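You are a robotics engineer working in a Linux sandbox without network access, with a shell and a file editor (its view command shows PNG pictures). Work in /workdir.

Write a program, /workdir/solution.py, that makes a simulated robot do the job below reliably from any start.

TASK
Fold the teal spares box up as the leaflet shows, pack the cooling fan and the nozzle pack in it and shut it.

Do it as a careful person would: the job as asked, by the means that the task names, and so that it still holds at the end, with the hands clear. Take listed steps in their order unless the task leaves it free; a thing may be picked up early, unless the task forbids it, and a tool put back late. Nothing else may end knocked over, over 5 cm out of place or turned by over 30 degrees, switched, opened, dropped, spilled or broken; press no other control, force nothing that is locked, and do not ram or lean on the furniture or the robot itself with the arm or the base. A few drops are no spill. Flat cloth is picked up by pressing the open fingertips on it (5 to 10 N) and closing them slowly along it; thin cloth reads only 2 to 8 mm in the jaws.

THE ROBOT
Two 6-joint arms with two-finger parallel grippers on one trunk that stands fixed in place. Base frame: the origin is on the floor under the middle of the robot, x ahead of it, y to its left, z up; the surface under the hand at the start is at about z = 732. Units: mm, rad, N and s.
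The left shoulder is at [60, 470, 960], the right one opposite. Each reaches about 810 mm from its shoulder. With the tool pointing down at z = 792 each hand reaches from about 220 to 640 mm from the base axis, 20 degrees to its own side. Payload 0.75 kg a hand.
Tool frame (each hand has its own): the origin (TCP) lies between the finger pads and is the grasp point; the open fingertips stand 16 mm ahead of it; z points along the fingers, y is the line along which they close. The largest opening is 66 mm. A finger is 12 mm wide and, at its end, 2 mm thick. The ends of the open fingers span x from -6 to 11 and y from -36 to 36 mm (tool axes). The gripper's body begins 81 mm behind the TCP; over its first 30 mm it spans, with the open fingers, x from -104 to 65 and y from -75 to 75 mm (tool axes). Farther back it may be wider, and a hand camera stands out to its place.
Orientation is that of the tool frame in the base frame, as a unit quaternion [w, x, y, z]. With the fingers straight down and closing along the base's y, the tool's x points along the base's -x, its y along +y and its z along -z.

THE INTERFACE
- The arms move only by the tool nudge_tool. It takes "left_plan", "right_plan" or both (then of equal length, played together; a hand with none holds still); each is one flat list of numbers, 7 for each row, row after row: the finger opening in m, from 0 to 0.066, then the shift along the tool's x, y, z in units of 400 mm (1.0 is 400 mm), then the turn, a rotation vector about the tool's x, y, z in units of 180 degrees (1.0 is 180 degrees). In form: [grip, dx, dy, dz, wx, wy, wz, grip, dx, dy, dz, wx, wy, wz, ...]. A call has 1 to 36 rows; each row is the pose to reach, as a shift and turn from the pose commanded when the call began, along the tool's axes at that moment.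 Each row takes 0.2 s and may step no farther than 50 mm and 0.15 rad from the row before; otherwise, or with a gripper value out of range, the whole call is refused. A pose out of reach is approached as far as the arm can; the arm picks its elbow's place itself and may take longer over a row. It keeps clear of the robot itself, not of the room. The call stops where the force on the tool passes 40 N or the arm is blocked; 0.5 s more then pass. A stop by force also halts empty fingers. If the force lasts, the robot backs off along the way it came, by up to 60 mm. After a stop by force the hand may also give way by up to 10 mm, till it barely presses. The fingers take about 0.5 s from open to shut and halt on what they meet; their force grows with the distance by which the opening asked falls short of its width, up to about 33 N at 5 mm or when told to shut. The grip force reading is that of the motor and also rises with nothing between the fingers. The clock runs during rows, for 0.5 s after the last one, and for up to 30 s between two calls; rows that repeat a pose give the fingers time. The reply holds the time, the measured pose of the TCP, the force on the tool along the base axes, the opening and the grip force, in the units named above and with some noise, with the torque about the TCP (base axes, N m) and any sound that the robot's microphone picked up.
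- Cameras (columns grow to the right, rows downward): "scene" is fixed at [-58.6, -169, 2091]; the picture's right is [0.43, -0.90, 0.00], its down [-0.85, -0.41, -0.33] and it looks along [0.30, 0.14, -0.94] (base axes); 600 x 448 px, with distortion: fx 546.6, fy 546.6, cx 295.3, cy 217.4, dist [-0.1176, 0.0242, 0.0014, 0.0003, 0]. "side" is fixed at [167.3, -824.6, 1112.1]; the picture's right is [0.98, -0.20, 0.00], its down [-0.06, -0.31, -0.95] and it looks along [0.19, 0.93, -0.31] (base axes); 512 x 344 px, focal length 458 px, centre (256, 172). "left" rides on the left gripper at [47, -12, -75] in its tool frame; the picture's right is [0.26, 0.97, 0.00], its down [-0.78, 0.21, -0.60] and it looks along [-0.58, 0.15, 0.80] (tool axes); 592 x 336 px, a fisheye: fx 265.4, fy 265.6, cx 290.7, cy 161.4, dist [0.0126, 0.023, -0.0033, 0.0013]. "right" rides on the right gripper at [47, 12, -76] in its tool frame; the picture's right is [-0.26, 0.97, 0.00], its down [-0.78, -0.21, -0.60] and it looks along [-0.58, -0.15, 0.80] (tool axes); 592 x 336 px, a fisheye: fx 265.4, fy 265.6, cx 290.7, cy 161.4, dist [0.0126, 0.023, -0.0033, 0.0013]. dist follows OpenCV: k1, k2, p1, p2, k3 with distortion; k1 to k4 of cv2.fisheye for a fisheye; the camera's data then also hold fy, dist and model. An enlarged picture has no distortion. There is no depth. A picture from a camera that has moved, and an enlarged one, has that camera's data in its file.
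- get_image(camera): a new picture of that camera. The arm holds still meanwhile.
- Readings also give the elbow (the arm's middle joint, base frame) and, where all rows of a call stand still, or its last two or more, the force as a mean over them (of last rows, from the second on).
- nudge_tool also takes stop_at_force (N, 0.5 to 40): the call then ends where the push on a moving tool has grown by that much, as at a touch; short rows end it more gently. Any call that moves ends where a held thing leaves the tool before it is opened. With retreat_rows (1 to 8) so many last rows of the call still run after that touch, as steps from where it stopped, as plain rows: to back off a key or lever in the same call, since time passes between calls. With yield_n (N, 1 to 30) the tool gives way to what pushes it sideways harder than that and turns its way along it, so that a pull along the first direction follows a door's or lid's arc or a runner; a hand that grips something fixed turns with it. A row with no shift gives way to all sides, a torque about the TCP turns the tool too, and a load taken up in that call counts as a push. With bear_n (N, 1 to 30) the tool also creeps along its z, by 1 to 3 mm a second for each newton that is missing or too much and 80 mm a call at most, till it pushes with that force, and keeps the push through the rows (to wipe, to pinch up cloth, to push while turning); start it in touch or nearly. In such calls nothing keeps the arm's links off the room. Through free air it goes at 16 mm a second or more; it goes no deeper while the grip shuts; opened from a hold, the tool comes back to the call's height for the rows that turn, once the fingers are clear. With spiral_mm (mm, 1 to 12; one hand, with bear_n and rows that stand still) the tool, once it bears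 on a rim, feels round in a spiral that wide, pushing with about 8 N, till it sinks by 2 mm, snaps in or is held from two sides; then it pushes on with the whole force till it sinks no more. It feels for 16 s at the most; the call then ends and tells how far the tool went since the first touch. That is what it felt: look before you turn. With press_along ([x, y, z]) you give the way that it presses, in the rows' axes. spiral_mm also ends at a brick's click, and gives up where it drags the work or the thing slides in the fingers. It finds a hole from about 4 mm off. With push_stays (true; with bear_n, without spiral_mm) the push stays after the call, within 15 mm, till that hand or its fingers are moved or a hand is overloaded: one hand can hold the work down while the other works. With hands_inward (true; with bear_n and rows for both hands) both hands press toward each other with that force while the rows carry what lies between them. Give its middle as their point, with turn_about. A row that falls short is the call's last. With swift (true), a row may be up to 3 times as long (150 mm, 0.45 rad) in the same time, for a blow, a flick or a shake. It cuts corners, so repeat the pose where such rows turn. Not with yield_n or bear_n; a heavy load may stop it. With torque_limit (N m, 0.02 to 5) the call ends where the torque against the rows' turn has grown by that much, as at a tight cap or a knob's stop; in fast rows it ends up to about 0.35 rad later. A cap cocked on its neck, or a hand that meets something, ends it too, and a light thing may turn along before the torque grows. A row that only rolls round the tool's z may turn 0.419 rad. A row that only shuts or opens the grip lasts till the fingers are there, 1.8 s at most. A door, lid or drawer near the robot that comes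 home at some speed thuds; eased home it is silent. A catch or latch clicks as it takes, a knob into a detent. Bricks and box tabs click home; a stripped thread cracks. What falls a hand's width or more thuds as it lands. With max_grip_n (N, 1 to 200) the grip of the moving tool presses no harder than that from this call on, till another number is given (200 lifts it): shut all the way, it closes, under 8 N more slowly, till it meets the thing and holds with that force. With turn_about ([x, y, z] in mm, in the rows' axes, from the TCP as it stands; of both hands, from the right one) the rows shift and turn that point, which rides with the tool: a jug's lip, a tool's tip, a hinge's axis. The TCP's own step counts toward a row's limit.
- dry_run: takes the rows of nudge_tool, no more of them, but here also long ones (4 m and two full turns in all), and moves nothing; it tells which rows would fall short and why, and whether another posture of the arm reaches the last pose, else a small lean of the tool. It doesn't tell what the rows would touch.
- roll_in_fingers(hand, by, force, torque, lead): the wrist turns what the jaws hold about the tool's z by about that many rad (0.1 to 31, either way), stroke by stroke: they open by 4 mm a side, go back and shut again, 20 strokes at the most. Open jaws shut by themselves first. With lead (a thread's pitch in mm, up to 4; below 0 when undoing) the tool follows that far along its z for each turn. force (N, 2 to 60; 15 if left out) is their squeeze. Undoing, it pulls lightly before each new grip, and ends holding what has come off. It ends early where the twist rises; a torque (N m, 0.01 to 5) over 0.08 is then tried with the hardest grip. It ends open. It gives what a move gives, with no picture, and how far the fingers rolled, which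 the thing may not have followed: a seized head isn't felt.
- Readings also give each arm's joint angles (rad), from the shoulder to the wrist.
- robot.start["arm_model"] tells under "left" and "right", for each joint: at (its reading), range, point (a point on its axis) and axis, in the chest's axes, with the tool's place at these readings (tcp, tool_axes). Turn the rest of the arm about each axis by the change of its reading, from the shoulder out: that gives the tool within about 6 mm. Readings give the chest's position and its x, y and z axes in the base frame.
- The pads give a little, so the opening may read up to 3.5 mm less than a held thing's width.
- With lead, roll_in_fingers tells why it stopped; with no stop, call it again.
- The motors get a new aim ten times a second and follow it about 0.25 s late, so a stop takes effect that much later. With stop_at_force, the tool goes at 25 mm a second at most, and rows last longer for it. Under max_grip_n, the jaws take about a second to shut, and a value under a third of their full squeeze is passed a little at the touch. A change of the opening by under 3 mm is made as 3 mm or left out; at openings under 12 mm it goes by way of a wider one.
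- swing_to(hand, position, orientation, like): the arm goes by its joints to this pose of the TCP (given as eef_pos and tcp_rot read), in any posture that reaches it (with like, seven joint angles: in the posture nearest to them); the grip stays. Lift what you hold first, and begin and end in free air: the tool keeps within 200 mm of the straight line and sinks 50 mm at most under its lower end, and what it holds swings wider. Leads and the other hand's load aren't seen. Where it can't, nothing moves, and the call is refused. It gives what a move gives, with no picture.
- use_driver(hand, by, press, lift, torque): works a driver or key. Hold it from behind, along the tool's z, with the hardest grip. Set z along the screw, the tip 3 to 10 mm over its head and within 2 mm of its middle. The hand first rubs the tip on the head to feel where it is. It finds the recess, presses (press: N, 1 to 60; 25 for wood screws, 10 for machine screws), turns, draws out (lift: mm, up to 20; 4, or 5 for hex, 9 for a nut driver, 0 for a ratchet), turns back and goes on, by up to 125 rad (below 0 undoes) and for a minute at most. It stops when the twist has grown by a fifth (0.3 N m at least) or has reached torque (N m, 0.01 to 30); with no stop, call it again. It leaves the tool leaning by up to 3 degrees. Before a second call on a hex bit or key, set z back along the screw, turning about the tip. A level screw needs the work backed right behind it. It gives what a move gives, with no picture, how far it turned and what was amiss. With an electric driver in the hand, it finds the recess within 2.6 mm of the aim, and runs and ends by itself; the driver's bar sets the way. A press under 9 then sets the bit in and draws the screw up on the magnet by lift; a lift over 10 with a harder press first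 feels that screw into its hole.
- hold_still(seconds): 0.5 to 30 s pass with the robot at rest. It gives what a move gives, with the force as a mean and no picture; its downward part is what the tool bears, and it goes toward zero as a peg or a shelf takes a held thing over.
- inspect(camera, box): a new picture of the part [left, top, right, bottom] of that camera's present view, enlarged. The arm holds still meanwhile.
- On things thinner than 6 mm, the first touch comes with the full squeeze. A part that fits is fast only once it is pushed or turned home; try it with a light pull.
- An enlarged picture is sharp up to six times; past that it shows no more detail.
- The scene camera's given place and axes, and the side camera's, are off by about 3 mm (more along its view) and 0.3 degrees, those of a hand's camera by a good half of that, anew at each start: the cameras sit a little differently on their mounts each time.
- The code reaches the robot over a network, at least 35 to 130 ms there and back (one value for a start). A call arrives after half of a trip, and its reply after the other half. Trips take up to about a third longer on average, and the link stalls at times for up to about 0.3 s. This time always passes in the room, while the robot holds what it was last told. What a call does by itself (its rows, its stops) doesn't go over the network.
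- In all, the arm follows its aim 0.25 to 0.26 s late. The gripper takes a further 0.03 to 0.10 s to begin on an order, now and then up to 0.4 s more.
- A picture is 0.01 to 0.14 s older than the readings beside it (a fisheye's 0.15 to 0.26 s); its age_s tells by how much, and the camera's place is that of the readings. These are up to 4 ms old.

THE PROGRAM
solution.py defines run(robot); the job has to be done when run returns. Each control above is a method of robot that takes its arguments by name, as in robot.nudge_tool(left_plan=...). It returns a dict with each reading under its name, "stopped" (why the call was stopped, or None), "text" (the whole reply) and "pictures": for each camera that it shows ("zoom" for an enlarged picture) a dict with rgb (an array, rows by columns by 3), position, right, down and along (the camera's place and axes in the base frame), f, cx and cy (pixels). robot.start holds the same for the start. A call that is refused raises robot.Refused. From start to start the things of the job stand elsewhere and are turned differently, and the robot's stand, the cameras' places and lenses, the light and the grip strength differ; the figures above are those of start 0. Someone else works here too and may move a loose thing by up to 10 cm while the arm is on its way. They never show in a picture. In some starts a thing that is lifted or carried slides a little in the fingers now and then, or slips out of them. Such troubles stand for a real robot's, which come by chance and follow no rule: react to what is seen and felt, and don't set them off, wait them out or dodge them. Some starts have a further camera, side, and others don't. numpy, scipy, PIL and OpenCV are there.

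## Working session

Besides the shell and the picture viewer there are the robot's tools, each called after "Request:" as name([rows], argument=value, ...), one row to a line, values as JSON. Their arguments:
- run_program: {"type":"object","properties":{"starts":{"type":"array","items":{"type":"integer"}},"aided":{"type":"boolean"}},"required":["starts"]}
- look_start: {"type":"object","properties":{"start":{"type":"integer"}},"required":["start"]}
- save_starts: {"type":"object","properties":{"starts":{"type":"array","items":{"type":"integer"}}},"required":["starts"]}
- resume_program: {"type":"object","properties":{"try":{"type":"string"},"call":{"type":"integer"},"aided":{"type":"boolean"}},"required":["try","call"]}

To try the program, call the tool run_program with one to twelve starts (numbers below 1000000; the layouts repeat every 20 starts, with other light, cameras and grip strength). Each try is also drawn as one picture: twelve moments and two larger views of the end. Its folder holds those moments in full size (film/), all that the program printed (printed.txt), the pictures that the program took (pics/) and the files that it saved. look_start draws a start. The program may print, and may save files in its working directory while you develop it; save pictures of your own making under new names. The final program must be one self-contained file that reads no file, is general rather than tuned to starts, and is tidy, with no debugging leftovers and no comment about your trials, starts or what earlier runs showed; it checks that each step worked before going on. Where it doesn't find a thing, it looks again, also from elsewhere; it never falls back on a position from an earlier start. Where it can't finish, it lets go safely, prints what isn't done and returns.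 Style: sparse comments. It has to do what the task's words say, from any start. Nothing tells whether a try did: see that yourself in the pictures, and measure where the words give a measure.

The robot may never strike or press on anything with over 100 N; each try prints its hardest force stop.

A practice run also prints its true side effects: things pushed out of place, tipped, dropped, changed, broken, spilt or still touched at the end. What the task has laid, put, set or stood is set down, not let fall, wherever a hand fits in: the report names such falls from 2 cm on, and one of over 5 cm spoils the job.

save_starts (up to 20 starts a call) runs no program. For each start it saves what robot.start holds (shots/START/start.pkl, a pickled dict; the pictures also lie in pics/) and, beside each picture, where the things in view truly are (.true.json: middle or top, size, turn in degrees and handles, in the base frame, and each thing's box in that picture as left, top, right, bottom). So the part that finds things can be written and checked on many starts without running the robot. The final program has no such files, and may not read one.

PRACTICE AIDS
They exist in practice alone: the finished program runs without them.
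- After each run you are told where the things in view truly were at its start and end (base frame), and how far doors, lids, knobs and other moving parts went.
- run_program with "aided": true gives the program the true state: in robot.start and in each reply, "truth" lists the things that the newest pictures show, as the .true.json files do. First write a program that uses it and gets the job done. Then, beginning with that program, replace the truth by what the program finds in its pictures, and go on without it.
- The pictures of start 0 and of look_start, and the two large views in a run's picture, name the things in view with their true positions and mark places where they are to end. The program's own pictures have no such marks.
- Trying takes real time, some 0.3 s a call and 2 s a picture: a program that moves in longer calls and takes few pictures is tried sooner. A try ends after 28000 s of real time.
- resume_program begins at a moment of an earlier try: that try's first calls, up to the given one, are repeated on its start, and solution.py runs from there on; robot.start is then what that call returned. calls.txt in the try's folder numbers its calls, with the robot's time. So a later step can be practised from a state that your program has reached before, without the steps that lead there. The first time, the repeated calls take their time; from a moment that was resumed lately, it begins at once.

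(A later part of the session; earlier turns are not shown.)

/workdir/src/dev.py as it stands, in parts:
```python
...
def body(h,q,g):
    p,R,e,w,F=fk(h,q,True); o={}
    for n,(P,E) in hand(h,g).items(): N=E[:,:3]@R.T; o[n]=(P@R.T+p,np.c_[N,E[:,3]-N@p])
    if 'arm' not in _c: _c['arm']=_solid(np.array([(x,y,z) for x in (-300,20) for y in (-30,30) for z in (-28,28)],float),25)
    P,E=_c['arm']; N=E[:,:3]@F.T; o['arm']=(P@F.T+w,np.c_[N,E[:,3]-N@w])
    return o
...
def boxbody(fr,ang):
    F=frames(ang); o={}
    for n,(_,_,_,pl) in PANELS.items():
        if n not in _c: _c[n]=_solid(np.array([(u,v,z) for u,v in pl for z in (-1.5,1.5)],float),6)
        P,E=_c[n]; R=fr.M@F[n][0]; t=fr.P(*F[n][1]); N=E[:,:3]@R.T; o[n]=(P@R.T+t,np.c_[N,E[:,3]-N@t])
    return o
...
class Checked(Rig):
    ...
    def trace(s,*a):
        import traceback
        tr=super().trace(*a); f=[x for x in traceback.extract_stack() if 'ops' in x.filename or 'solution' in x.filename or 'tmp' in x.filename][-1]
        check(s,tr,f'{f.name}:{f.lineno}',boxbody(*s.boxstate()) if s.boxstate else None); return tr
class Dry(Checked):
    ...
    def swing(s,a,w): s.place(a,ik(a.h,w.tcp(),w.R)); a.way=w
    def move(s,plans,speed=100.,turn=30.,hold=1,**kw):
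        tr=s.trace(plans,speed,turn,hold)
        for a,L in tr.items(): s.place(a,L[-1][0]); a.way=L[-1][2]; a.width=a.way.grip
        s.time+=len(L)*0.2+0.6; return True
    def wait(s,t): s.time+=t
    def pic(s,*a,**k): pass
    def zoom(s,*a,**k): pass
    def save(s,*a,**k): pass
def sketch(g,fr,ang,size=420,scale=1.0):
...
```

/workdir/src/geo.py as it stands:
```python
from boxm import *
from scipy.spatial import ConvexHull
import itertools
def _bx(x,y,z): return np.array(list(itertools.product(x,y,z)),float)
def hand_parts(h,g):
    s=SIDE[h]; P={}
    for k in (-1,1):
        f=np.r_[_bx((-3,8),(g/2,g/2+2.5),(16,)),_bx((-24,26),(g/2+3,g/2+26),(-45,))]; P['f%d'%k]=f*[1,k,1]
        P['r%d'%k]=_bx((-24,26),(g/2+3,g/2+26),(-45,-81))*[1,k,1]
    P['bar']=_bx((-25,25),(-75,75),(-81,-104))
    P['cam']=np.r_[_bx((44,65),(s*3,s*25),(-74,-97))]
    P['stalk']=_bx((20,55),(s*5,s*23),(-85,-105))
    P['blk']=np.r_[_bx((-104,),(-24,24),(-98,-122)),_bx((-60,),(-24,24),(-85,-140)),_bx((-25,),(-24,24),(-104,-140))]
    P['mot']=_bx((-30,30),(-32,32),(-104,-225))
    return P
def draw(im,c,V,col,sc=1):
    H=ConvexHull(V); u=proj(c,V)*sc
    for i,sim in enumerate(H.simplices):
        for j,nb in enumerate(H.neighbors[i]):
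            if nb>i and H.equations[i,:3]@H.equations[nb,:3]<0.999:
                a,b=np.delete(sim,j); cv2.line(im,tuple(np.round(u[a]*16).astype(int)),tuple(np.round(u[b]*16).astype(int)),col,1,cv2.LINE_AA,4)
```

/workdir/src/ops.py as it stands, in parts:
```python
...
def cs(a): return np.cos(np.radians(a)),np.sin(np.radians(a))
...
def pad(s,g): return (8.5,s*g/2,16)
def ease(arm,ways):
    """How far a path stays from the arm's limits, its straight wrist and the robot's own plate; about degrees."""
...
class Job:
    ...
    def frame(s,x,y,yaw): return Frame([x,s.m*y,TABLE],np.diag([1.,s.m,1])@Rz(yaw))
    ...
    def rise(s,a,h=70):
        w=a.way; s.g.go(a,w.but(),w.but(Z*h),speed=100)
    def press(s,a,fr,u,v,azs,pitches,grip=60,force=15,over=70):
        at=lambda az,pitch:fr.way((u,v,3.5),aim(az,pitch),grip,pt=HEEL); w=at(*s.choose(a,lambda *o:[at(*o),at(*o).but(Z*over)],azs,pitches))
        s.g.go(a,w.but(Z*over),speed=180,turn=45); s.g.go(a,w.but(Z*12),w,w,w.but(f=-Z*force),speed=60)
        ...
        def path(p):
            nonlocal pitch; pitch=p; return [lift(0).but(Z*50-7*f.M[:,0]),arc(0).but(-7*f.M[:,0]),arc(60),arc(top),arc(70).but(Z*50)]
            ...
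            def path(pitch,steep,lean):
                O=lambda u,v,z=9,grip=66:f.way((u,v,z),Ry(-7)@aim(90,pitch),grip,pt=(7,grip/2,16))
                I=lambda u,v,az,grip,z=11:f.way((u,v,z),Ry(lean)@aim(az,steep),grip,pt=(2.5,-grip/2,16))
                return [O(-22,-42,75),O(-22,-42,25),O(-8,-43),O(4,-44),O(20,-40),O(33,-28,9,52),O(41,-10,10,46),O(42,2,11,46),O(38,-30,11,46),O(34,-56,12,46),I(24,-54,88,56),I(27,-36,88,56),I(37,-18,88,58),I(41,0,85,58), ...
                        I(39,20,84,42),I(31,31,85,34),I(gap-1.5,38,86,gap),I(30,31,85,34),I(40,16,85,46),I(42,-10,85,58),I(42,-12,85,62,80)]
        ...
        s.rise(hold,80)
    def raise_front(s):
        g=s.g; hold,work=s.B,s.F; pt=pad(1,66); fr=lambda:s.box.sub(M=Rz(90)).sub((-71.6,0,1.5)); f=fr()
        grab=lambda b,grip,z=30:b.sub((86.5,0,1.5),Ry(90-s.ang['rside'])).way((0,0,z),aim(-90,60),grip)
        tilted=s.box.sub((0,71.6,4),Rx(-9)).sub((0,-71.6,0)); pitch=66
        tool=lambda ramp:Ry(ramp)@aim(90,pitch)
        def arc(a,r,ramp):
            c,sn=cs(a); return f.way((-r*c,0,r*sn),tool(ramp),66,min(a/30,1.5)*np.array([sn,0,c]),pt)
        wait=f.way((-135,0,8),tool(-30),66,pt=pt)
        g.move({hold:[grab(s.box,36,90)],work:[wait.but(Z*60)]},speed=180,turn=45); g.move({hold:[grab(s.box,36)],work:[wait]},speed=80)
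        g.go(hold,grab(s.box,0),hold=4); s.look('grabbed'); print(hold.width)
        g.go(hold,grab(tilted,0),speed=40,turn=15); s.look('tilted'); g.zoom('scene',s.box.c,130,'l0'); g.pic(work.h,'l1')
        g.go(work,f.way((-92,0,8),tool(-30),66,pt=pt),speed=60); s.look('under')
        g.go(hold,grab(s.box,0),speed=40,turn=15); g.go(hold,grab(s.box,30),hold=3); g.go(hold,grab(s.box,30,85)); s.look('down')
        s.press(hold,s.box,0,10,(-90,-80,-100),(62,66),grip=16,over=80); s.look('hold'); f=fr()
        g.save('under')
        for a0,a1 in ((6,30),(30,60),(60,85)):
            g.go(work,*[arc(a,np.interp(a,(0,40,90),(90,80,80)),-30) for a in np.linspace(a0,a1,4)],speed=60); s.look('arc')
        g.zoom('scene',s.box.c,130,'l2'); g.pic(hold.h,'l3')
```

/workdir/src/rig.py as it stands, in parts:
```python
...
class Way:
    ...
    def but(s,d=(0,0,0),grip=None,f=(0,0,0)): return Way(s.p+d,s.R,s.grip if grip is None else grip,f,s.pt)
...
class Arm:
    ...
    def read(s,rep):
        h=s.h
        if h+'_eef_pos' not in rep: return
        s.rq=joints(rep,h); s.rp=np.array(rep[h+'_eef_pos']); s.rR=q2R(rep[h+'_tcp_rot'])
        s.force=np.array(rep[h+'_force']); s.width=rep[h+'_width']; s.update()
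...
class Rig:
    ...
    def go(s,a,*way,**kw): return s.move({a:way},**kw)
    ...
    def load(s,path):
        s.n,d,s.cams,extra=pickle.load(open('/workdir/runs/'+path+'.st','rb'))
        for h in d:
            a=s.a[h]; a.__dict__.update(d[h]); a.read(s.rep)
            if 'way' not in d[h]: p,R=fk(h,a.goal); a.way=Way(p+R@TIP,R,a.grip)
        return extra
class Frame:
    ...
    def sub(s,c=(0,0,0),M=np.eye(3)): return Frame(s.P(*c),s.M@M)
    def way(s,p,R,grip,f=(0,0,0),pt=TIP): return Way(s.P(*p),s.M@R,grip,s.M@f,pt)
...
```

```bash
cd /workdir; python3 - <<'EOF'
s=open('src/ops.py').read()
s=s[:s.index('    def raise_front')]
open('src/ops.py','w').write(s)
EOF
cat > src/front.py <<'EOF'
from ops import *
class Front(Job):
    def raise_front(s):
        g=s.g; hold,work=s.B,s.F; fr=lambda:s.box.sub(M=Rz(90)).sub((-71.6,0,1.5)); f=fr()
        grab=lambda b,grip,z=30:b.sub((86.5,0,1.5),Ry(90-s.ang['rside'])).way((0,0,z),aim(-90,72),grip)
        tilted=s.box.sub((0,71.6,4),Rx(-9)).sub((0,-71.6,0)); pitch=66
        at=lambda x,z,push=(0,0,0):f.way((x,0,z),Ry(-30)@aim(90,pitch),36,push,pad(1,36))
        def arc(a,n=1.5):
            c,sn=cs(a); r=np.interp(a,(0,40),(90,80)); return at(-r*c,r*sn,min(a/30,1)*n*np.array([sn,0,c]))
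        g.move({hold:[grab(s.box,36,90)],work:[at(-135,70)]},speed=180,turn=45); g.move({hold:[grab(s.box,36)],work:[at(-135,8)]},speed=80)
        g.go(hold,grab(s.box,0),hold=4); s.look('grabbed'); print(hold.width)
        g.go(hold,grab(tilted,0),speed=40,turn=15); s.look('tilted'); g.zoom('scene',s.box.c,130,'l0'); g.pic(work.h,'l1')
        g.go(work,at(-92,8),speed=60); s.look('under')
        g.go(hold,grab(s.box,0),speed=40,turn=15); g.go(hold,grab(s.box,30),hold=3); g.go(hold,grab(s.box,30,85)); s.look('down')
        s.press(hold,s.box,0,10,(-90,-80,-100),(62,66),grip=16,over=80); s.look('hold'); f=fr()
        for a0,a1 in ((6,30),(30,55),(55,80)):
            g.go(work,*[arc(a) for a in np.linspace(a0,a1,4)],speed=60); s.look('arc')
        g.zoom('scene',s.box.c,130,'l2'); g.pic(hold.h,'l3'); g.wait(4)
        g.go(work,*[arc(a,0) for a in np.linspace(80,35,5)],at(-115,45),speed=80); s.look('rest')
    def lock_front(s):
        g=s.g; hold,work=s.B,s.F; f=s.box.sub(M=Rz(90)).sub((-71.6,0,1.5)); pitch=62
        lead=lambda x,z,ramp,grip=44,push=(0,0,0):f.way((x,0,z),Ry(ramp)@aim(90,pitch),grip,push,(5,-grip/2-1,16))
        both=lambda z,ramp,grip,x=-1.5:f.way((x,0,z),Ry(ramp)@aim(90,pitch),grip,pt=(5,grip/2,16))
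        g.go(work,lead(-115,60,-30),lead(-70,58,-30)); s.look('behind')
        g.go(work,lead(-45,70,-30),lead(-20,80,-30),lead(5,84,-30),speed=50); s.look('up')
        g.go(work,lead(22,80,-26),lead(34,68,-22),speed=40); s.look('over')
        g.go(work,both(40,-18,44),speed=40); s.look('flat'); g.zoom('scene',s.box.c,130,'m0'); g.pic(hold.h,'m1')
        g.go(work,both(24,-10,42),speed=40); s.look('down')
        g.go(work,both(14,-4,34),both(12,0,24),speed=20); s.look('near')
        g.go(work,both(12,0,10),speed=15,hold=3); s.look('pinch'); print(work.width)
        g.go(work,both(12,0,10).but(grip=0),hold=6); s.look('pinch'); print(work.width); g.zoom('scene',s.box.c,130,'m2'); g.pic(hold.h,'m3')
        g.go(work,both(12,0,10).but(grip=26),hold=4); s.look('open'); g.go(work,both(80,0,26,-8))
EOF
cat > src/dry.py <<'EOF'
from dev import *; from ops import *
def dry(base):
    class DJ(base):
        snap=(); ims=[]; draw={}; cur='x'
        def look(s,tag=''):
            s.box=s.frame(*s.pose)
            if tag=='rest': s.ang[s.cur]=7
            if tag in s.snap: s.ims.append(sketch(s.g,s.box,s.draw))
    return DJ
EOF
cat > /tmp/d.py <<'EOF'
import sys; sys.path.insert(0,'/workdir/src')
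from dry import *; from front import *
g=Dry(); j=dry(Front)(g); j.pose=np.array([411,26,159.]); j.look()
g.swing(j.F,j.box.way((0,-100,120),aim(100,55),66)); g.swing(j.B,j.box.way((0,100,120),aim(-90,55),66))
j.snap=('flat',); j.ang['rside']=82; j.draw=dict(lside=82,rside=82,lbear=96,rbear=96,lfear=96,rfear=96); g.boxstate=lambda:(j.box,j.draw)
j.cur='front'; j.raise_front(); j.lock_front()
Image.fromarray(np.vstack(j.ims)).save('/workdir/v/a.png'); print(g.time)
print(j.chosen[-6:])
EOF
python3 /tmp/d.py
```

```text
0.0
TIGHT press:36 {'box': '5 r-1-lbear'}
TIGHT <module>:6 {'q5': '13 ', 'hands': '1 bar-blk'}
TIGHT <module>:6 {'q5': '13 ', 'hands': '-5 bar-blk'}
TIGHT <module>:6 {'q5': '13 ', 'hands': '-5 bar-blk'}
TIGHT <module>:6 {'hands': '-5 bar-blk'}
TIGHT <module>:6 {'box': '2 r-1-rfear', 'hands': '1 bar-blk'}
10.0
TIGHT <module>:6 {'box': '2 r-1-rfear', 'hands': '1 bar-blk'}
0.0
TIGHT <module>:6 {'box': '3 r-1-rfear', 'hands': '1 bar-blk'}
TIGHT <module>:6 {'hands': '-8 r-1-blk'}
46.19999999999999
[('r', (-90, 62), 13.5)]
```

```bash
cd /workdir; sed -i 's/s.press(hold,s.box,0,10,(-90,-80,-100),(62,66),grip=16,over=80)/s.press(hold,s.box,-38,8,(-90,-80,-100),(60,64),grip=24,over=80)/; s/f=s.box.sub(M=Rz(90)).sub((-71.6,0,1.5)); pitch=62/f=s.box.sub(M=Rz(90)).sub((-71.6,0,1.5)); pitch=70/' src/front.py; sed -i "s/if 'ops' in x.filename or/if any(k in x.filename for k in ('ops','front','lid','pack','job')) or/" src/dev.py; python3 /tmp/d.py
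```

```text
0.0
TIGHT press:36 {'box': '3 r-1-lbear'}
TIGHT lock_front:26 {'hands': '10 f-1-blk'}
TIGHT lock_front:27 {'hands': '10 f-1-blk'}
TIGHT lock_front:28 {'hands': '14 r-1-blk'}
TIGHT lock_front:29 {'hands': '4 blk-blk'}
TIGHT lock_front:30 {'hands': '6 blk-blk'}
10.0
TIGHT lock_front:31 {'hands': '10 blk-blk'}
0.0
TIGHT lock_front:32 {'hands': '10 blk-blk'}
TIGHT lock_front:32 {'hands': '8 f-1-blk'}
46.39999999999999
[('r', (-90, 60), 14.1)]
```

```bash
cd /workdir; cat > /tmp/s.py <<'EOF'
import sys; sys.path.insert(0,'/workdir/src')
from dry import *; from front import *
g=Dry(); j=dry(Front)(g); j.pose=np.array([411,26,159.]); j.look()
bx=boxbody(j.box,dict(lside=82,rside=82,lbear=97,rbear=97,lfear=96,rfear=96)); bx={k:v for k,v in bx.items() if 'side' in k or 'bear' in k}
f=j.box.sub(M=Rz(90)).sub((-71.6,0,1.5))
def B(u,v,az,p,grip):
    w=j.box.way((u,v,3.5),aim(az,p),grip,pt=HEEL); return ease(j.B,[w,w.but(Z*60)]),body('right',ik('right',w.tcp(),w.R),grip)
def F(u,pitch,k):
    lead=lambda x,z,ramp,grip=44,push=(0,0,0):f.way((x,-u,z),Ry(ramp*k)@aim(90,pitch),grip,push,(5,-grip/2-1,16))
    both=lambda z,ramp,grip,x=-1.5:f.way((x,-u,z),Ry(ramp*k)@aim(90,pitch),grip,pt=(5,grip/2,16))
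    W=[lead(22,80,-26),lead(34,68,-22),both(40,-18,44),both(24,-10,42),both(12,0,24)]
    return ease(j.F,W),[body('left',ik('left',w.tcp(),w.R),w.grip) for w in W]
Bs=[]
for o in product((-45,-25,0,20),(0,12,25),(-120,-105,-90,-75),(46,52,58,64),(4,)):
    e,b=B(*o)
    if e<0: continue
    d=gap(b,bx)[0]
    if d>3: Bs.append((o,e,d,b))
print(len(Bs)); R=[]
for fo in product((0,),(64,72,80),(1,)):
    e,fs=F(*fo); print(fo,e)
    for o,eb,d,b in Bs: R.append((min(gap(x,b)[0] for x in fs),fo,o,round(eb),round(d)))
R.sort(key=lambda r:-r[0])
for r in R[:25]: print(r)
EOF
time python3 /tmp/s.py
```

```text
45
(0, 64, 1) 1.7317527149648964
(0, 72, 1) 14.516945018023979
(0, 80, 1) 19.731395977928436
(np.float64(2.1053853049875215), (0, 64, 1), (-25, 0, -90, 58, 4), 11, 5)
(np.float64(2.1053853049874647), (0, 64, 1), (-45, 0, -90, 58, 4), 13, 5)
(np.float64(2.105385304987351), (0, 80, 1), (-45, 0, -90, 58, 4), 13, 5)
(np.float64(2.0554664685603257), (0, 64, 1), (-45, 0, -75, 58, 4), 11, 3)
(np.float64(1.7865626200857037), (0, 72, 1), (-25, 0, -90, 58, 4), 11, 5)
(np.float64(1.7865626200856468), (0, 72, 1), (-45, 0, -90, 58, 4), 13, 5)
(np.float64(-1.5894300098624186), (0, 64, 1), (0, 12, -90, 52, 4), 0, 3)
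(np.float64(-2.040019474701495), (0, 64, 1), (-25, 12, -90, 64, 4), 15, 3)
(np.float64(-2.040019474701552), (0, 72, 1), (-25, 12, -90, 64, 4), 15, 3)
(np.float64(-2.9138591974079873), (0, 64, 1), (-25, 0, -75, 58, 4), 12, 7)
(np.float64(-2.9138591974081294), (0, 72, 1), (-45, 0, -75, 58, 4), 11, 3)
(np.float64(-2.913859197408158), (0, 80, 1), (-45, 0, -75, 58, 4), 11, 3)
(np.float64(-3.4005519623601117), (0, 64, 1), (0, 25, -90, 58, 4), 6, 5)
(np.float64(-3.4536295648820214), (0, 72, 1), (-25, 0, -75, 58, 4), 12, 7)
(np.float64(-3.5724102147710255), (0, 64, 1), (0, 0, -75, 52, 4), 14, 4)
(np.float64(-4.0244598170163215), (0, 64, 1), (-25, 12, -75, 64, 4), 13, 4)
(np.float64(-4.581039629754514), (0, 72, 1), (0, 12, -90, 52, 4), 0, 3)
(np.float64(-5.159993697548998), (0, 80, 1), (0, 12, -90, 52, 4), 0, 3)
(np.float64(-5.73338331970092), (0, 64, 1), (0, 0, -90, 52, 4), 1, 5)
(np.float64(-6.421256523500574), (0, 72, 1), (0, 25, -90, 58, 4), 6, 5)
(np.float64(-6.509122650000563), (0, 72, 1), (-25, 12, -75, 64, 4), 13, 4)
(np.float64(-6.632714842072971), (0, 64, 1), (0, 12, -75, 58, 4), 16, 3)
(np.float64(-6.700040376074071), (0, 64, 1), (-25, 12, -120, 58, 4), 8, 3)
(np.float64(-6.906240032180563), (0, 64, 1), (0, 12, -105, 64, 4), 14, 8)
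(np.float64(-6.906240032180619), (0, 64, 1), (0, 12, -105, 58, 4), 3, 3)
real	0m3.291s
user	0m3.356s
sys	0m0.108s
```

```bash
cd /workdir; python3 - <<'EOF'
s=open('/tmp/s.py').read()
s=s.replace("def B(u,v,az,p,grip):\n    w=j.box.way((u,v,3.5),aim(az,p),grip,pt=HEEL)","def B(u,v,az,p,grip,roll):\n    w=j.box.way((u,v,3.5),aim(az,p,roll),grip,pt=(2.5,0,16))")
s=s.replace("product((-45,-25,0,20),(0,12,25),(-120,-105,-90,-75),(46,52,58,64),(4,))","product((-25,0,20),(0,12,25,35),(-120,-105,-90,-75),(46,52,58,64,72),(4,),(90,-90,180,140,-140))")
open('/tmp/s.py','w').write(s)
EOF
python3 /tmp/s.py
```

```text
217
(0, 64, 1) 1.7317527149648964
(0, 72, 1) 14.516945018023979
(0, 80, 1) 19.731395977928436
(np.float64(28.442919357579058), (0, 64, 1), (0, 35, -90, 46, 4, 180), 0, 7)
(np.float64(28.001837199796455), (0, 72, 1), (0, 35, -90, 46, 4, 180), 0, 7)
(np.float64(27.498866153672964), (0, 80, 1), (0, 35, -90, 46, 4, 180), 0, 7)
(np.float64(24.864102996119186), (0, 80, 1), (0, 35, -90, 46, 4, 90), 0, 8)
(np.float64(24.854350432704564), (0, 64, 1), (0, 35, -90, 46, 4, 90), 0, 8)
(np.float64(24.59083929854421), (0, 72, 1), (0, 35, -90, 46, 4, 90), 0, 8)
(np.float64(18.052634366952702), (0, 72, 1), (0, 25, -90, 46, 4, 90), 0, 6)
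(np.float64(17.976100853764535), (0, 64, 1), (-25, 0, -75, 64, 4, 180), 11, 6)
(np.float64(17.907766728114268), (0, 64, 1), (0, 25, -90, 46, 4, 90), 0, 6)
(np.float64(17.67070499273302), (0, 80, 1), (0, 25, -90, 46, 4, 90), 0, 6)
(np.float64(16.289886373972422), (0, 64, 1), (0, 35, -90, 58, 4, 180), 3, 6)
(np.float64(14.870272312534553), (0, 64, 1), (-25, 12, -75, 72, 4, 180), 11, 3)
(np.float64(14.694232780854264), (0, 64, 1), (0, 25, -90, 58, 4, 180), 4, 5)
(np.float64(14.30159527245587), (0, 64, 1), (0, 35, -90, 72, 4, 180), 13, 7)
(np.float64(14.110007919929672), (0, 64, 1), (0, 35, -90, 64, 4, 180), 11, 6)
(np.float64(14.110007919929444), (0, 64, 1), (0, 25, -90, 64, 4, 180), 12, 5)
(np.float64(13.95351812846684), (0, 72, 1), (0, 35, -90, 58, 4, 180), 3, 6)
(np.float64(13.936211176266056), (0, 64, 1), (0, 12, -90, 58, 4, 180), 6, 4)
(np.float64(13.419637429533168), (0, 72, 1), (-25, 0, -75, 64, 4, 180), 11, 6)
(np.float64(12.234456805755826), (0, 80, 1), (0, 35, -90, 58, 4, 180), 3, 6)
(np.float64(12.14390962429519), (0, 64, 1), (0, 12, -90, 64, 4, 180), 14, 4)
(np.float64(11.38924423299602), (0, 64, 1), (0, 0, -90, 58, 4, 180), 7, 4)
(np.float64(10.575891197934567), (0, 64, 1), (0, 0, -75, 58, 4, 180), 15, 4)
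(np.float64(9.407549496320883), (0, 72, 1), (-25, 12, -75, 72, 4, 180), 11, 3)
(np.float64(9.26431562179448), (0, 64, 1), (0, 25, -90, 72, 4, 180), 12, 5)
```

```bash
cd /workdir; cat > src/front.py <<'EOF'
from ops import *
class Front(Job):
    def raise_front(s):
        g=s.g; hold,work=s.B,s.F; fr=lambda:s.box.sub((14,0,0),Rz(90)).sub((-71.6,0,1.5)); f=fr()
        grab=lambda b,grip,z=30:b.sub((86.5,0,1.5),Ry(90-s.ang['rside'])).way((0,0,z),aim(-90,72),grip)
        tilted=s.box.sub((0,71.6,4),Rx(-9)).sub((0,-71.6,0)); pitch=70
        at=lambda x,z,push=(0,0,0):f.way((x,0,z),Ry(-30)@aim(90,pitch),36,push,pad(1,36))
        def arc(a,n=1.5):
            c,sn=cs(a); r=np.interp(a,(0,40),(90,80)); return at(-r*c,r*sn,min(a/30,1)*n*np.array([sn,0,c]))
        g.move({hold:[grab(s.box,36,90)],work:[at(-135,70)]},speed=180,turn=45); g.move({hold:[grab(s.box,36)],work:[at(-135,8)]},speed=80)
        g.go(hold,grab(s.box,0),hold=4); s.look('grabbed'); print(hold.width)
        g.go(hold,grab(tilted,0),speed=40,turn=15); s.look('tilted'); g.zoom('scene',s.box.c,130,'l0'); g.pic(work.h,'l1')
        g.go(work,at(-92,8),speed=60); s.look('under')
        g.go(hold,grab(s.box,0),speed=40,turn=15); g.go(hold,grab(s.box,30),hold=3); g.go(hold,grab(s.box,30,85)); s.look('down')
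        s.press(hold,s.box,-38,2,(-90,-80,-100),(58,62),grip=24,over=80); s.look('hold'); f=fr()
        for a0,a1 in ((6,30),(30,55),(55,85)):
            g.go(work,*[arc(a) for a in np.linspace(a0,a1,4)],speed=60); s.look('arc')
        g.go(work,at(10,80,(2,0,0)),at(24,74,(2,0,-2)),speed=40); s.look('over')
        g.zoom('scene',s.box.c,130,'l2'); g.pic(hold.h,'l3'); g.wait(6)
        g.go(work,at(10,80),*[arc(a,0) for a in np.linspace(85,40,5)],at(-100,55),speed=80); s.look('rest'); s.rise(hold,80)
    def lock_front(s):
        g=s.g; hold,work=s.B,s.F; pitch=70
        s.press(hold,s.box,0,100,(-90,-80,-100),(60,52,68,76),grip=60,force=14,over=80); s.look('hold'); f=s.box.sub(M=Rz(90)).sub((-71.6,0,1.5))
        lead=lambda x,z,ramp,grip=44,push=(0,0,0):f.way((x,0,z),Ry(ramp)@aim(90,pitch),grip,push,(5,-grip/2-1,16))
        both=lambda z,ramp,grip,x=-1.5:f.way((x,0,z),Ry(ramp)@aim(90,pitch),grip,pt=(5,grip/2,16))
        g.go(work,lead(-90,70,-30),lead(-60,70,-30)); s.look('behind'); g.zoom('side',s.box.c,160,'m4')
        g.go(work,lead(-40,74,-30),lead(-20,80,-30),lead(5,82,-30),speed=50); s.look('up')
        g.go(work,lead(22,78,-26),lead(34,68,-22),speed=40); s.look('over')
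        g.go(work,both(40,-18,44),speed=40); s.look('flat'); g.zoom('scene',s.box.c,130,'m0'); g.pic(hold.h,'m1')
        g.go(work,both(24,-10,42),speed=40); s.look('down')
        g.go(work,both(14,-4,34),both(12,0,24),speed=20); s.look('near')
        g.go(work,both(12,0,10),speed=15,hold=3); s.look('pinch'); print(work.width)
        g.go(work,both(12,0,10).but(grip=0),hold=6); s.look('pinch'); print(work.width); g.zoom('scene',s.box.c,130,'m2'); g.pic(hold.h,'m3')
        g.go(work,both(12,0,10).but(grip=26),hold=4); s.look('open'); g.go(work,both(80,0,26,-8)); s.look('end')
EOF
python3 /tmp/d.py
cat > solution.py <<'EOF'
import sys; sys.path.insert(0,'/workdir/src')
from dev import *; from front import *
def run(robot):
    g=Checked(robot); g.load('021_start12/ears'); j=Front(g)
    g.zoom('scene',[400,30,732],110); j.look('start')
    j.raise_front(); g.save('raised'); j.lock_front()
    g.save('locked')
EOF
```

```text
0.0
TIGHT press:36 {'box': '4 r-1-lbear'}
TIGHT raise_front:18 {'hands': '15 r-1-blk'}
TIGHT rise:33 {'box': '4 r-1-lbear'}
10.0
0.0
56.39999999999999
[('r', (-90, 58), 12.2), ('r', (-90, 68), 9.9)]
```

Request:
resume_program(try="021_start12", call=111, aided=true)

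```text
start 12: the program ran to its end; ended at 294 s after 39 calls; force stops 0; side effects: spares box inner is still touched; spares box back is still touched; picture: runs/023_start12/film.png
truly, at the start (base frame, mm): teal spares box middle [383.0, 12.0, 733.0], turned 166.0 degrees; cooling fan middle [305.0, 317.0, 742.0], turned -106.0 degrees; teal spares box inside top [382.0, 11.0, 735.0], turned 166.0 degrees; nozzle pack middle [529.0, -314.0, 741.0], turned -128.0 degrees; teal spares box right front ear middle [297.0, 135.0, 733.0], turned to -0.0 degrees (shut 90.0, open 0.0); teal spares box front wall middle [407.0, 108.0, 733.0], turned to -0.0 degrees (shut 90.0, open 0.0); teal spares box wall top middle [414.0, 137.0, 733.0], turned to -0.0 degrees (shut 90.0, open 0.0); teal spares box back wall middle [358.0, -83.0, 733.0], turned to -0.0 degrees (shut 90.0, open 0.0); teal spares box inner wall middle [421.0, 165.0, 733.0], turned to -0.0 degrees (shut 90.0, open 0.0); teal spares box lid middle [336.0, -173.0, 733.0], turned to -0.0 degrees (shut 90.0, open 0.0); teal spares box right side middle [273.0, 40.0, 733.0], turned to -0.0 degrees (shut 90.0, open 0.0); teal spares box right back ear middle [249.0, -54.0, 733.0], turned to 0.0 degrees (shut 90.0, open 0.0); teal spares box right lid wing middle [236.0, -151.0, 733.0], turned to 0.0 degrees (shut 90.0, open 0.0); teal spares box left back ear middle [468.0, -110.0, 733.0], turned to 0.0 degrees (shut 90.0, open 0.0); teal spares box left lid wing middle [434.0, -201.0, 733.0], turned to 0.0 degrees (shut 90.0, open 0.0); teal spares box lid flap middle [314.0, -259.0, 733.0], turned to 0.0 degrees (shut 90.0, open 0.0)
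truly, at the end (base frame, mm): teal spares box middle [408.0, 13.0, 743.0], turned 157.0 degrees; cooling fan middle [305.0, 317.0, 742.0], turned -106.0 degrees; teal spares box inside top [407.0, 11.0, 745.0], turned 157.0 degrees; nozzle pack middle [529.0, -314.0, 741.0], turned -128.0 degrees; teal spares box inner wall middle [439.0, 89.0, 839.0], turned to 1.4 degrees (shut 90.0, open 0.0); teal spares box back wall middle [370.0, -77.0, 733.0], turned to 8.0 degrees (shut 90.0, open 0.0); teal spares box wall top middle [438.0, 86.0, 809.0], turned to 1.9 degrees (shut 90.0, open 0.0); teal spares box front wall middle [436.0, 82.0, 780.0], turned to 73.2 degrees (shut 90.0, open 0.0); teal spares box right back ear middle [318.0, -25.0, 769.0], turned to 95.7 degrees (shut 90.0, open 0.0); teal spares box right front ear middle [368.0, 94.0, 787.0], turned to 96.7 degrees (shut 90.0, open 0.0); teal spares box left back ear middle [445.0, -79.0, 770.0], turned to 94.4 degrees (shut 90.0, open 0.0); teal spares box left front ear middle [495.0, 41.0, 788.0], turned to 96.3 degrees (shut 90.0, open 0.0); teal spares box lid middle [334.0, -163.0, 733.0], turned to 0.0 degrees (shut 90.0, open 0.0); teal spares box right side middle [318.0, 47.0, 768.0], turned to 70.9 degrees (shut 90.0, open 0.0); teal spares box left side middle [496.0, -27.0, 768.0], turned to 66.8 degrees (shut 90.0, open 0.0); teal spares box right lid wing middle [239.0, -126.0, 734.0], turned to 0.2 degrees (shut 90.0, open 0.0)
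truly, parts that move: teal spares box right front ear turns from 90 (shut) to 0 (open) degrees: -0 at the start, -0 to 140.4 on the way, 96.7 at the end; teal spares box front wall turns from 90 (shut) to 0 (open) degrees: -0 at the start, -5 to 99.7 on the way, 73.2 at the end; teal spares box wall top turns from 90 (shut) to 0 (open) degrees: -0 at the start, -4.1 to 18.7 on the way, 1.9 at the end; teal spares box back wall turns from 90 (shut) to 0 (open) degrees: -0 at the start, -1 to 8 on the way, 8 at the end; teal spares box inner wall turns from 90 (shut) to 0 (open) degrees: -0 at the start, -6 to 11.5 on the way, 1.4 at the end; teal spares box lid turns from 90 (shut) to 0 (open) degrees: -0 at the start, -0 to 3.2 on the way, 0 at the end; teal spares box right side turns from 90 (shut) to 0 (open) degrees: -0 at the start, -0 to 81.9 on the way, 70.9 at the end; teal spares box right back ear turns from 90 (shut) to 0 (open) degrees: 0 at the start, 0 to 96.1 on the way, 95.7 at the end
ear': 97, 'lfear': 96} F [ 0 -1  0] [-6  0 -1] B [1 1 1] [-3 -5 -1]
grabbed 115 [411.7  26.  158.6]  {} F [0 0 0] [3 1 2] B [-1  1 -1] [0 6 1]
2.0
tilted 116 [409.4  22.9 158.9] 8 {'front': -5, 'top': -2, 'inner': -1, 'back': 5, 'lid': 3} F [-1 -1  0] [2 0 2] B [ 0  3 -4] [ 1 -6 -3]
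under 119 [409.1  20.9 158.2] 7 {} F [ 0 -5 -1] [ 3 -2  3] B [ 0  3 -4] [ 0 -3 -3]
down 122 [407.8  17.6 157.9] 3 {'front': 3, 'top': 2, 'inner': 2, 'back': 2, 'lid': 1} F [ 0 -2 -2] [ 3 -1  2] B [ 0  2 -2] [ 0  1 -3]
hold 124 [407.3  17.3 158. ]  {'front': 8, 'back': 0, 'lid': 0} F [ 0 -1 -3] [ 2 -1  1] B [1 4 0] [-3 -8 14]
arc 125 [407.1  16.9 158. ]  {'front': 26, 'top': 11, 'inner': 10} F [-1 -5  1] [ 0 -3 -2] B [0 4 0] [-2 -6 16]
arc 126 [407.   16.7 158. ]  {'front': 51, 'top': 7, 'inner': 6} F [-1 -3  2] [ 0 -2 -3] B [0 5 0] [-2 -6 15]
arc 127 [406.9  16.5 158. ]  {'front': 83, 'top': 6, 'inner': 5} F [0 1 0] [ 3 -3  3] B [0 5 0] [-2 -6 15]
TIGHT raise_front:18 {'hands': '15 r-1-blk'}
over 128 [407.   16.4 158. ]  {'rside': 81, 'lside': 77, 'rfear': 140, 'lfear': 125, 'front': 96, 'top': 19, 'inner': 12} F [-1 -4  2] [ 4 -6  6] B [0 5 0] [-2 -5 16]
rest 132 [406.7  16.1 158.1]  {'rside': 73, 'lside': 69, 'rfear': 97, 'lfear': 96, 'front': 43, 'top': 5, 'inner': 0} F [ 0 -1  0] [-5  1 -2] B [1 5 0] [-1 -5 16]
SAVED raised 133
hold 135 [406.9  16.1 158. ]  {} F [ 0 -1  1] [-3  0 -3] B [1 2 0] [-2 -8 15]
behind 136 [406.7  16.1 158.1]  {} F [-1 -1 -2] [3 0 1] B [1 3 0] [-3 -7 14]
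up 138 [406.5  16.  158.1]  {'front': 60} F [ 1 -1 -1] [ 5 -1  2] B [1 3 0] [-2 -6 14]
over 139 [406.5  15.7 158.1]  {'front': 82} F [-1 -2  1] [ 6 -2  3] B [1 3 0] [-2 -6 15]
flat 140 [406.8  15.5 158. ]  {'front': 86} F [-1 -3 -1] [ 5 -3  1] B [1 3 0] [-2 -4 17]
down 143 [406.9  15.2 157.9]  {} F [-3 -2  6] [ 8 -4 10] B [1 4 0] [-2 -5 15]
near 144 [407.4  14.4 157.5]  {'rside': 72, 'rfear': 121, 'lfear': 113, 'front': 97, 'top': 0, 'inner': -6} F [-7  5 20] [12 -5 21] B [1 4 0] [-1 -4 16]
pinch 145 [407.5  14.1 157.4]  {'rfear': 110, 'lfear': 104, 'front': 96, 'top': -4} F [-7  4 20] [ 1  0 12] B [1 4 0] [-2 -3 18]
10.9
pinch 146 [407.7  13.9 157.3]  {'rfear': 98, 'lfear': 97, 'front': 93} F [-8 -1 20] [10 -7 28] B [0 5 0] [-2 -4 16]
2.4
open 149 [407.8  13.8 157.3]  {'rfear': 97, 'front': 82, 'top': 8, 'inner': 8} F [-8  3 19] [ 5 -3 21] B [1 5 0] [-2 -3 14]
end 150 [406.3  10.1 157.2] 8 {'front': 73, 'top': 2, 'inner': 1, 'back': 8} F [ 1 -1 -3] [-1 -1 -3] B [1 5 0] [-2 -2 18]
SAVED locked 150
```

```bash
cd /workdir; python3 - <<'EOF'
s=open('src/front.py').read()
a=s.index('    def raise_front'); b=s.index('    def lock_front')
s=s[:a]+'''    def raise_front(s):
        g=s.g; hold,work=s.B,s.F; fr=lambda:s.box.sub((10,0,0),Rz(90)).sub((-71.6,0,1.5)); f=fr()
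        grab=lambda b,grip,z=30:b.sub((86.5,0,1.5),Ry(90-s.ang['rside'])).way((0,0,z),aim(-90,72),grip)
        tilted=s.box.sub((0,71.6,4),Rx(-11)).sub((0,-71.6,0))
        at=lambda x,z,push=(0,0,0),pitch=42:f.way((x,0,z),aim(0,pitch),24,push)
        def arc(a,n=1.5):
            c,sn=cs(a); r=np.interp(a,(30,75),(90,100)); return at(-r*c,r*sn,min(a/30,1)*n*np.array([sn,0,c]))
        g.move({hold:[grab(s.box,36,90)],work:[at(-135,70)]},speed=180,turn=45); g.move({hold:[grab(s.box,36)],work:[at(-135,9)]},speed=80)
        g.go(hold,grab(s.box,0),hold=4); s.look('grabbed'); print(hold.width)
        g.go(hold,grab(tilted,0),speed=40,turn=15); s.look('tilted'); g.pic(work.h,'l1')
        g.go(work,at(-97,9),speed=60); s.look('under')
        g.go(hold,grab(s.box,0),speed=40,turn=15); g.go(hold,grab(s.box,30),hold=3); g.go(hold,grab(s.box,30,85)); s.look('down')
        s.press(hold,s.box,-38,2,(-90,-80,-100),(58,62),grip=24,over=80); s.look('hold'); f=fr()
        for a0,a1 in ((6,55),(55,86)):
            g.go(work,*[arc(a) for a in np.linspace(a0,a1,6)],speed=60); s.look('arc')
        for x,z,p in ((8,96,42),(18,87,42),(26,73,44),(27,58,48),(24,45,52)):
            g.go(work,at(x,z,(1,0,-2),p),speed=40); s.look('over')
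        g.zoom('scene',s.box.c,130,'l2'); g.pic(hold.h,'l3'); g.wait(6)
        g.go(work,at(20,70,pitch=46),at(-5,95),at(-50,110),speed=60); s.look('rest'); s.rise(hold,80)
'''+s[b:]
open('src/front.py','w').write(s)
EOF
python3 /tmp/d.py
cat > solution.py <<'EOF'
import sys; sys.path.insert(0,'/workdir/src')
from dev import *; from front import *
def run(robot):
    g=Checked(robot); g.load('021_start12/ears'); j=Front(g)
    g.zoom('scene',[400,30,732],110); j.look('start')
    j.raise_front(); g.zoom('side',j.box.c,160,'m4'); g.save('raised')
EOF
```

```text
0.0
TIGHT press:36 {'box': '4 r-1-lbear'}
TIGHT rise:33 {'box': '4 r-1-lbear'}
10.0
0.0
62.59999999999999
[('r', (-90, 58), 12.2), ('r', (-90, 68), 9.9)]
```

Request:
resume_program(try="021_start12", call=111, aided=true)

```text
start 12: the program ran to its end; ended at 274 s after 25 calls; force stops 0; side effects: none; picture: runs/024_start12/film.png
truly, at the start (base frame, mm): teal spares box middle [383.0, 12.0, 733.0], turned 166.0 degrees; cooling fan middle [305.0, 317.0, 742.0], turned -106.0 degrees; teal spares box inside top [382.0, 11.0, 735.0], turned 166.0 degrees; nozzle pack middle [529.0, -314.0, 741.0], turned -128.0 degrees; teal spares box right front ear middle [297.0, 135.0, 733.0], turned to -0.0 degrees (shut 90.0, open 0.0); teal spares box front wall middle [407.0, 108.0, 733.0], turned to -0.0 degrees (shut 90.0, open 0.0); teal spares box wall top middle [414.0, 137.0, 733.0], turned to -0.0 degrees (shut 90.0, open 0.0); teal spares box back wall middle [358.0, -83.0, 733.0], turned to -0.0 degrees (shut 90.0, open 0.0); teal spares box inner wall middle [421.0, 165.0, 733.0], turned to -0.0 degrees (shut 90.0, open 0.0); teal spares box lid middle [336.0,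 -173.0, 733.0], turned to -0.0 degrees (shut 90.0, open 0.0); teal spares box right side middle [273.0, 40.0, 733.0], turned to -0.0 degrees (shut 90.0, open 0.0); teal spares box right back ear middle [249.0, -54.0, 733.0], turned to 0.0 degrees (shut 90.0, open 0.0); teal spares box right lid wing middle [236.0, -151.0, 733.0], turned to 0.0 degrees (shut 90.0, open 0.0); teal spares box left back ear middle [468.0, -110.0, 733.0], turned to 0.0 degrees (shut 90.0, open 0.0); teal spares box left lid wing middle [434.0, -201.0, 733.0], turned to 0.0 degrees (shut 90.0, open 0.0); teal spares box lid flap middle [314.0, -259.0, 733.0], turned to 0.0 degrees (shut 90.0, open 0.0)
truly, at the end (base frame, mm): teal spares box middle [403.0, 8.0, 734.0], turned 159.0 degrees; cooling fan middle [305.0, 317.0, 742.0], turned -106.0 degrees; teal spares box inside top [402.0, 6.0, 735.0], turned 159.0 degrees; nozzle pack middle [529.0, -314.0, 741.0], turned -128.0 degrees; teal spares box left side middle [488.0, -25.0, 760.0], turned to 79.3 degrees (shut 90.0, open 0.0); teal spares box left back ear middle [437.0, -76.0, 765.0], turned to 94.4 degrees (shut 90.0, open 0.0); teal spares box left front ear middle [485.0, 46.0, 765.0], turned to 96.0 degrees (shut 90.0, open 0.0); teal spares box wall top middle [449.0, 128.0, 734.0], turned to 0.9 degrees (shut 90.0, open 0.0); teal spares box right front ear middle [369.0, 91.0, 764.0], turned to 96.4 degrees (shut 90.0, open 0.0); teal spares box inner wall middle [460.0, 155.0, 734.0], turned to 1.0 degrees (shut 90.0, open 0.0); teal spares box front wall middle [438.0, 100.0, 734.0], turned to 0.0 degrees (shut 90.0, open 0.0); teal spares box right back ear middle [322.0, -30.0, 764.0], turned to 95.7 degrees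 (shut 90.0, open 0.0); teal spares box back wall middle [367.0, -84.0, 734.0], turned to 0.0 degrees (shut 90.0, open 0.0); teal spares box right side middle [318.0, 41.0, 760.0], turned to 81.2 degrees (shut 90.0, open 0.0); teal spares box lid middle [334.0, -170.0, 734.0], turned to -0.0 degrees (shut 90.0, open 0.0); teal spares box left lid wing middle [427.0, -210.0, 734.0], turned to 0.3 degrees (shut 90.0, open 0.0)
truly, parts that move: teal spares box right front ear turns from 90 (shut) to 0 (open) degrees: -0 at the start, -0 to 96.6 on the way, 96.4 at the end; teal spares box front wall turns from 90 (shut) to 0 (open) degrees: -0 at the start, -0 to 12.8 on the way, 0 at the end; teal spares box wall top turns from 90 (shut) to 0 (open) degrees: -0 at the start, -0 to 6.8 on the way, 0.9 at the end; teal spares box back wall turns from 90 (shut) to 0 (open) degrees: -0 at the start, -0.9 to 5.6 on the way, 0 at the end; teal spares box inner wall turns from 90 (shut) to 0 (open) degrees: -0 at the start, -0 to 6 on the way, 1 at the end; teal spares box lid turns from 90 (shut) to 0 (open) degrees: -0 at the start, -0 to 4.1 on the way, -0 at the end; teal spares box right side turns from 90 (shut) to 0 (open) degrees: -0 at the start, -0 to 81.7 on the way, 81.2 at the end; teal spares box right back ear turns from 90 (shut) to 0 (open) degrees: 0 at the start, 0 to 96.1 on the way, 95.7 at the end
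start 112 [410.8  26.3 158.7]  {'rside': 82, 'lside': 79, 'rbear': 96, 'lbear': 95, 'rfear': 97, 'lfear': 96} F [ 0 -1  0] [-6  0 -1] B [1 1 1] [-3 -5 -1]
grabbed 115 [411.7  27.4 158.7]  {} F [ 0 -2  0] [3 1 2] B [0 0 0] [0 7 0]
2.0
tilted 116 [409.7  22.5 158.6] 10 {'back': 6, 'lid': 4} F [ 0 -2  0] [3 0 2] B [ 0  2 -2] [ 1 -6 -2]
under 118 [409.8  22.3 158.6] 10 {} F [ 1 -1 -1] [-5 -1 -3] B [ 0  2 -2] [ 0 -5 -3]
down 121 [405.2   9.5 158.3] 3 {'front': 2, 'inner': 1, 'back': 2, 'lid': 1} F [ 1 -1  0] [-3 -1 -3] B [-1  1 -2] [ 0 -1 -3]
hold 123 [404.    9.3 158.7]  {'front': 0, 'back': 0} F [1 0 0] [-5  0 -3] B [1 3 0] [ -5 -10  14]
arc 124 [403.6   9.  158.7]  {} F [ 2  3 -1] [-3  0 -2] B [1 4 0] [-4 -9 14]
arc 125 [403.5   8.8 158.8]  {} F [1 2 0] [ 3 -1  1] B [1 4 0] [-3 -9 14]
over 126 [403.2   8.5 158.8]  {} F [ 2 -1 -2] [3 0 1] B [1 4 0] [-3 -8 15]
over 127 [403.2   8.4 158.8]  {} F [ 2 -1 -3] [5 0 0] B [1 4 0] [-3 -8 14]
over 128 [403.2   8.3 158.7]  {} F [ 2  0 -4] [ 5 -2  2] B [1 4 0] [-2 -7 15]
over 129 [403.2   8.3 158.7]  {} F [ 2  0 -2] [ 4 -2  1] B [1 4 0] [-3 -8 15]
over 130 [403.1   8.3 158.7]  {} F [ 2  1 -2] [ 2 -2  1] B [1 4 0] [-3 -7 15]
rest 134 [402.7   8.  158.8]  {} F [ 1  0 -3] [-6  1 -2] B [2 5 0] [-3 -5 15]
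SAVED raised 136
```

```bash
cd /workdir; cat > src/front.py <<'EOF'
from ops import *
class Front(Job):
    def raise_front(s):
        g=s.g; hold,work=s.B,s.F; box=s.box; f=box.sub((-10,0,0),Rz(90)).sub((-71.6,0,1.5))
        grab=lambda b,grip,z=24,push=0:b.sub((-86.5,18,1.5),Ry(2)).way((0,0,z),aim(-90,62),grip,(0,0,-push))
        tilted=box.sub((0,71.6,4),Rx(-11)).sub((0,-71.6,0))
        at=lambda x,z,push=(0,0,0),pitch=42:f.way((x,0,z),aim(0,pitch),24,push)
        def arc(a,n=1.5):
            c,sn=cs(a); r=np.interp(a,(30,75),(90,100)); return at(-r*c,r*sn,min(a/30,1)*n*np.array([sn,0,c]))
        g.move({hold:[grab(box,40,90)],work:[at(-135,70)]},speed=180,turn=45); g.move({hold:[grab(box,40)],work:[at(-135,9)]},speed=80)
        g.go(hold,grab(box,0),hold=4); s.look('grabbed'); print(hold.width)
        g.go(hold,grab(tilted,0),speed=40,turn=15); s.look('tilted'); g.pic(work.h,'l1')
        g.go(work,at(-97,9),speed=60); s.look('under')
        g.go(hold,grab(box,0),grab(box,0,push=8),speed=40,turn=15); s.look('down')
        for a0,a1 in ((6,55),(55,86)):
            g.go(work,*[arc(a) for a in np.linspace(a0,a1,6)],speed=60); s.look('arc')
        for x,z,p in ((8,96,42),(18,87,42),(26,73,44),(27,58,48),(24,45,52)):
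            g.go(work,at(x,z,(1,0,-2),p),speed=40); s.look('over')
        g.zoom('scene',s.box.c,130,'l2'); g.pic(hold.h,'l3'); g.wait(6)
        g.go(work,at(20,70,pitch=46),at(-5,95),at(-50,110),speed=60); s.look('rest')
    def lock_front(s):
        g=s.g; hold,work=s.B,s.F; pitch=70; f=s.box.sub(M=Rz(90)).sub((-71.6,0,1.5))
        lead=lambda x,z,ramp,grip=44,push=(0,0,0):f.way((x,0,z),Ry(ramp)@aim(90,pitch),grip,push,(5,-grip/2-1,16))
        both=lambda z,ramp,grip,x=-1.5:f.way((x,0,z),Ry(ramp)@aim(90,pitch),grip,pt=(5,grip/2,16))
        g.go(work,lead(-60,110,-25),lead(-50,76,-25),speed=150,turn=45); s.look('behind'); g.zoom('side',s.box.c,160,'m4')
        g.go(work,lead(-20,76,-25),lead(5,76,-25),speed=50); s.look('up')
        g.go(work,lead(22,72,-22),lead(32,64,-20),speed=40); s.look('over')
        g.go(work,both(40,-18,44),speed=40); s.look('flat'); g.zoom('scene',s.box.c,130,'m0'); g.pic(hold.h,'m1')
        g.go(work,both(24,-10,42),speed=40); s.look('down')
        g.go(work,both(14,-4,34),both(12,0,24),speed=20); s.look('near')
        g.go(work,both(12,0,10),speed=15,hold=3); s.look('pinch'); print(work.width)
        g.go(work,both(12,0,10).but(grip=0),hold=6); s.look('pinch'); print(work.width); g.zoom('scene',s.box.c,130,'m2'); g.pic(hold.h,'m3')
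        g.go(work,both(12,0,10).but(grip=26),hold=4); s.look('open'); g.go(work,both(80,0,26,-8)); s.look('end')
EOF
python3 /tmp/d.py
cat > solution.py <<'EOF'
import sys; sys.path.insert(0,'/workdir/src')
from dev import *; from front import *
def run(robot):
    g=Checked(robot); g.load('021_start12/ears'); j=Front(g)
    g.zoom('scene',[400,30,732],110); j.look('start')
    j.raise_front(); g.zoom('side',j.box.c,160,'m4'); g.save('raised'); j.lock_front(); g.save('locked')
EOF
```

```text
0.0
TIGHT lock_front:30 {'hands': '12 blk-blk'}
TIGHT lock_front:31 {'hands': '14 blk-blk'}
10.0
0.0
47.99999999999999
[]
```

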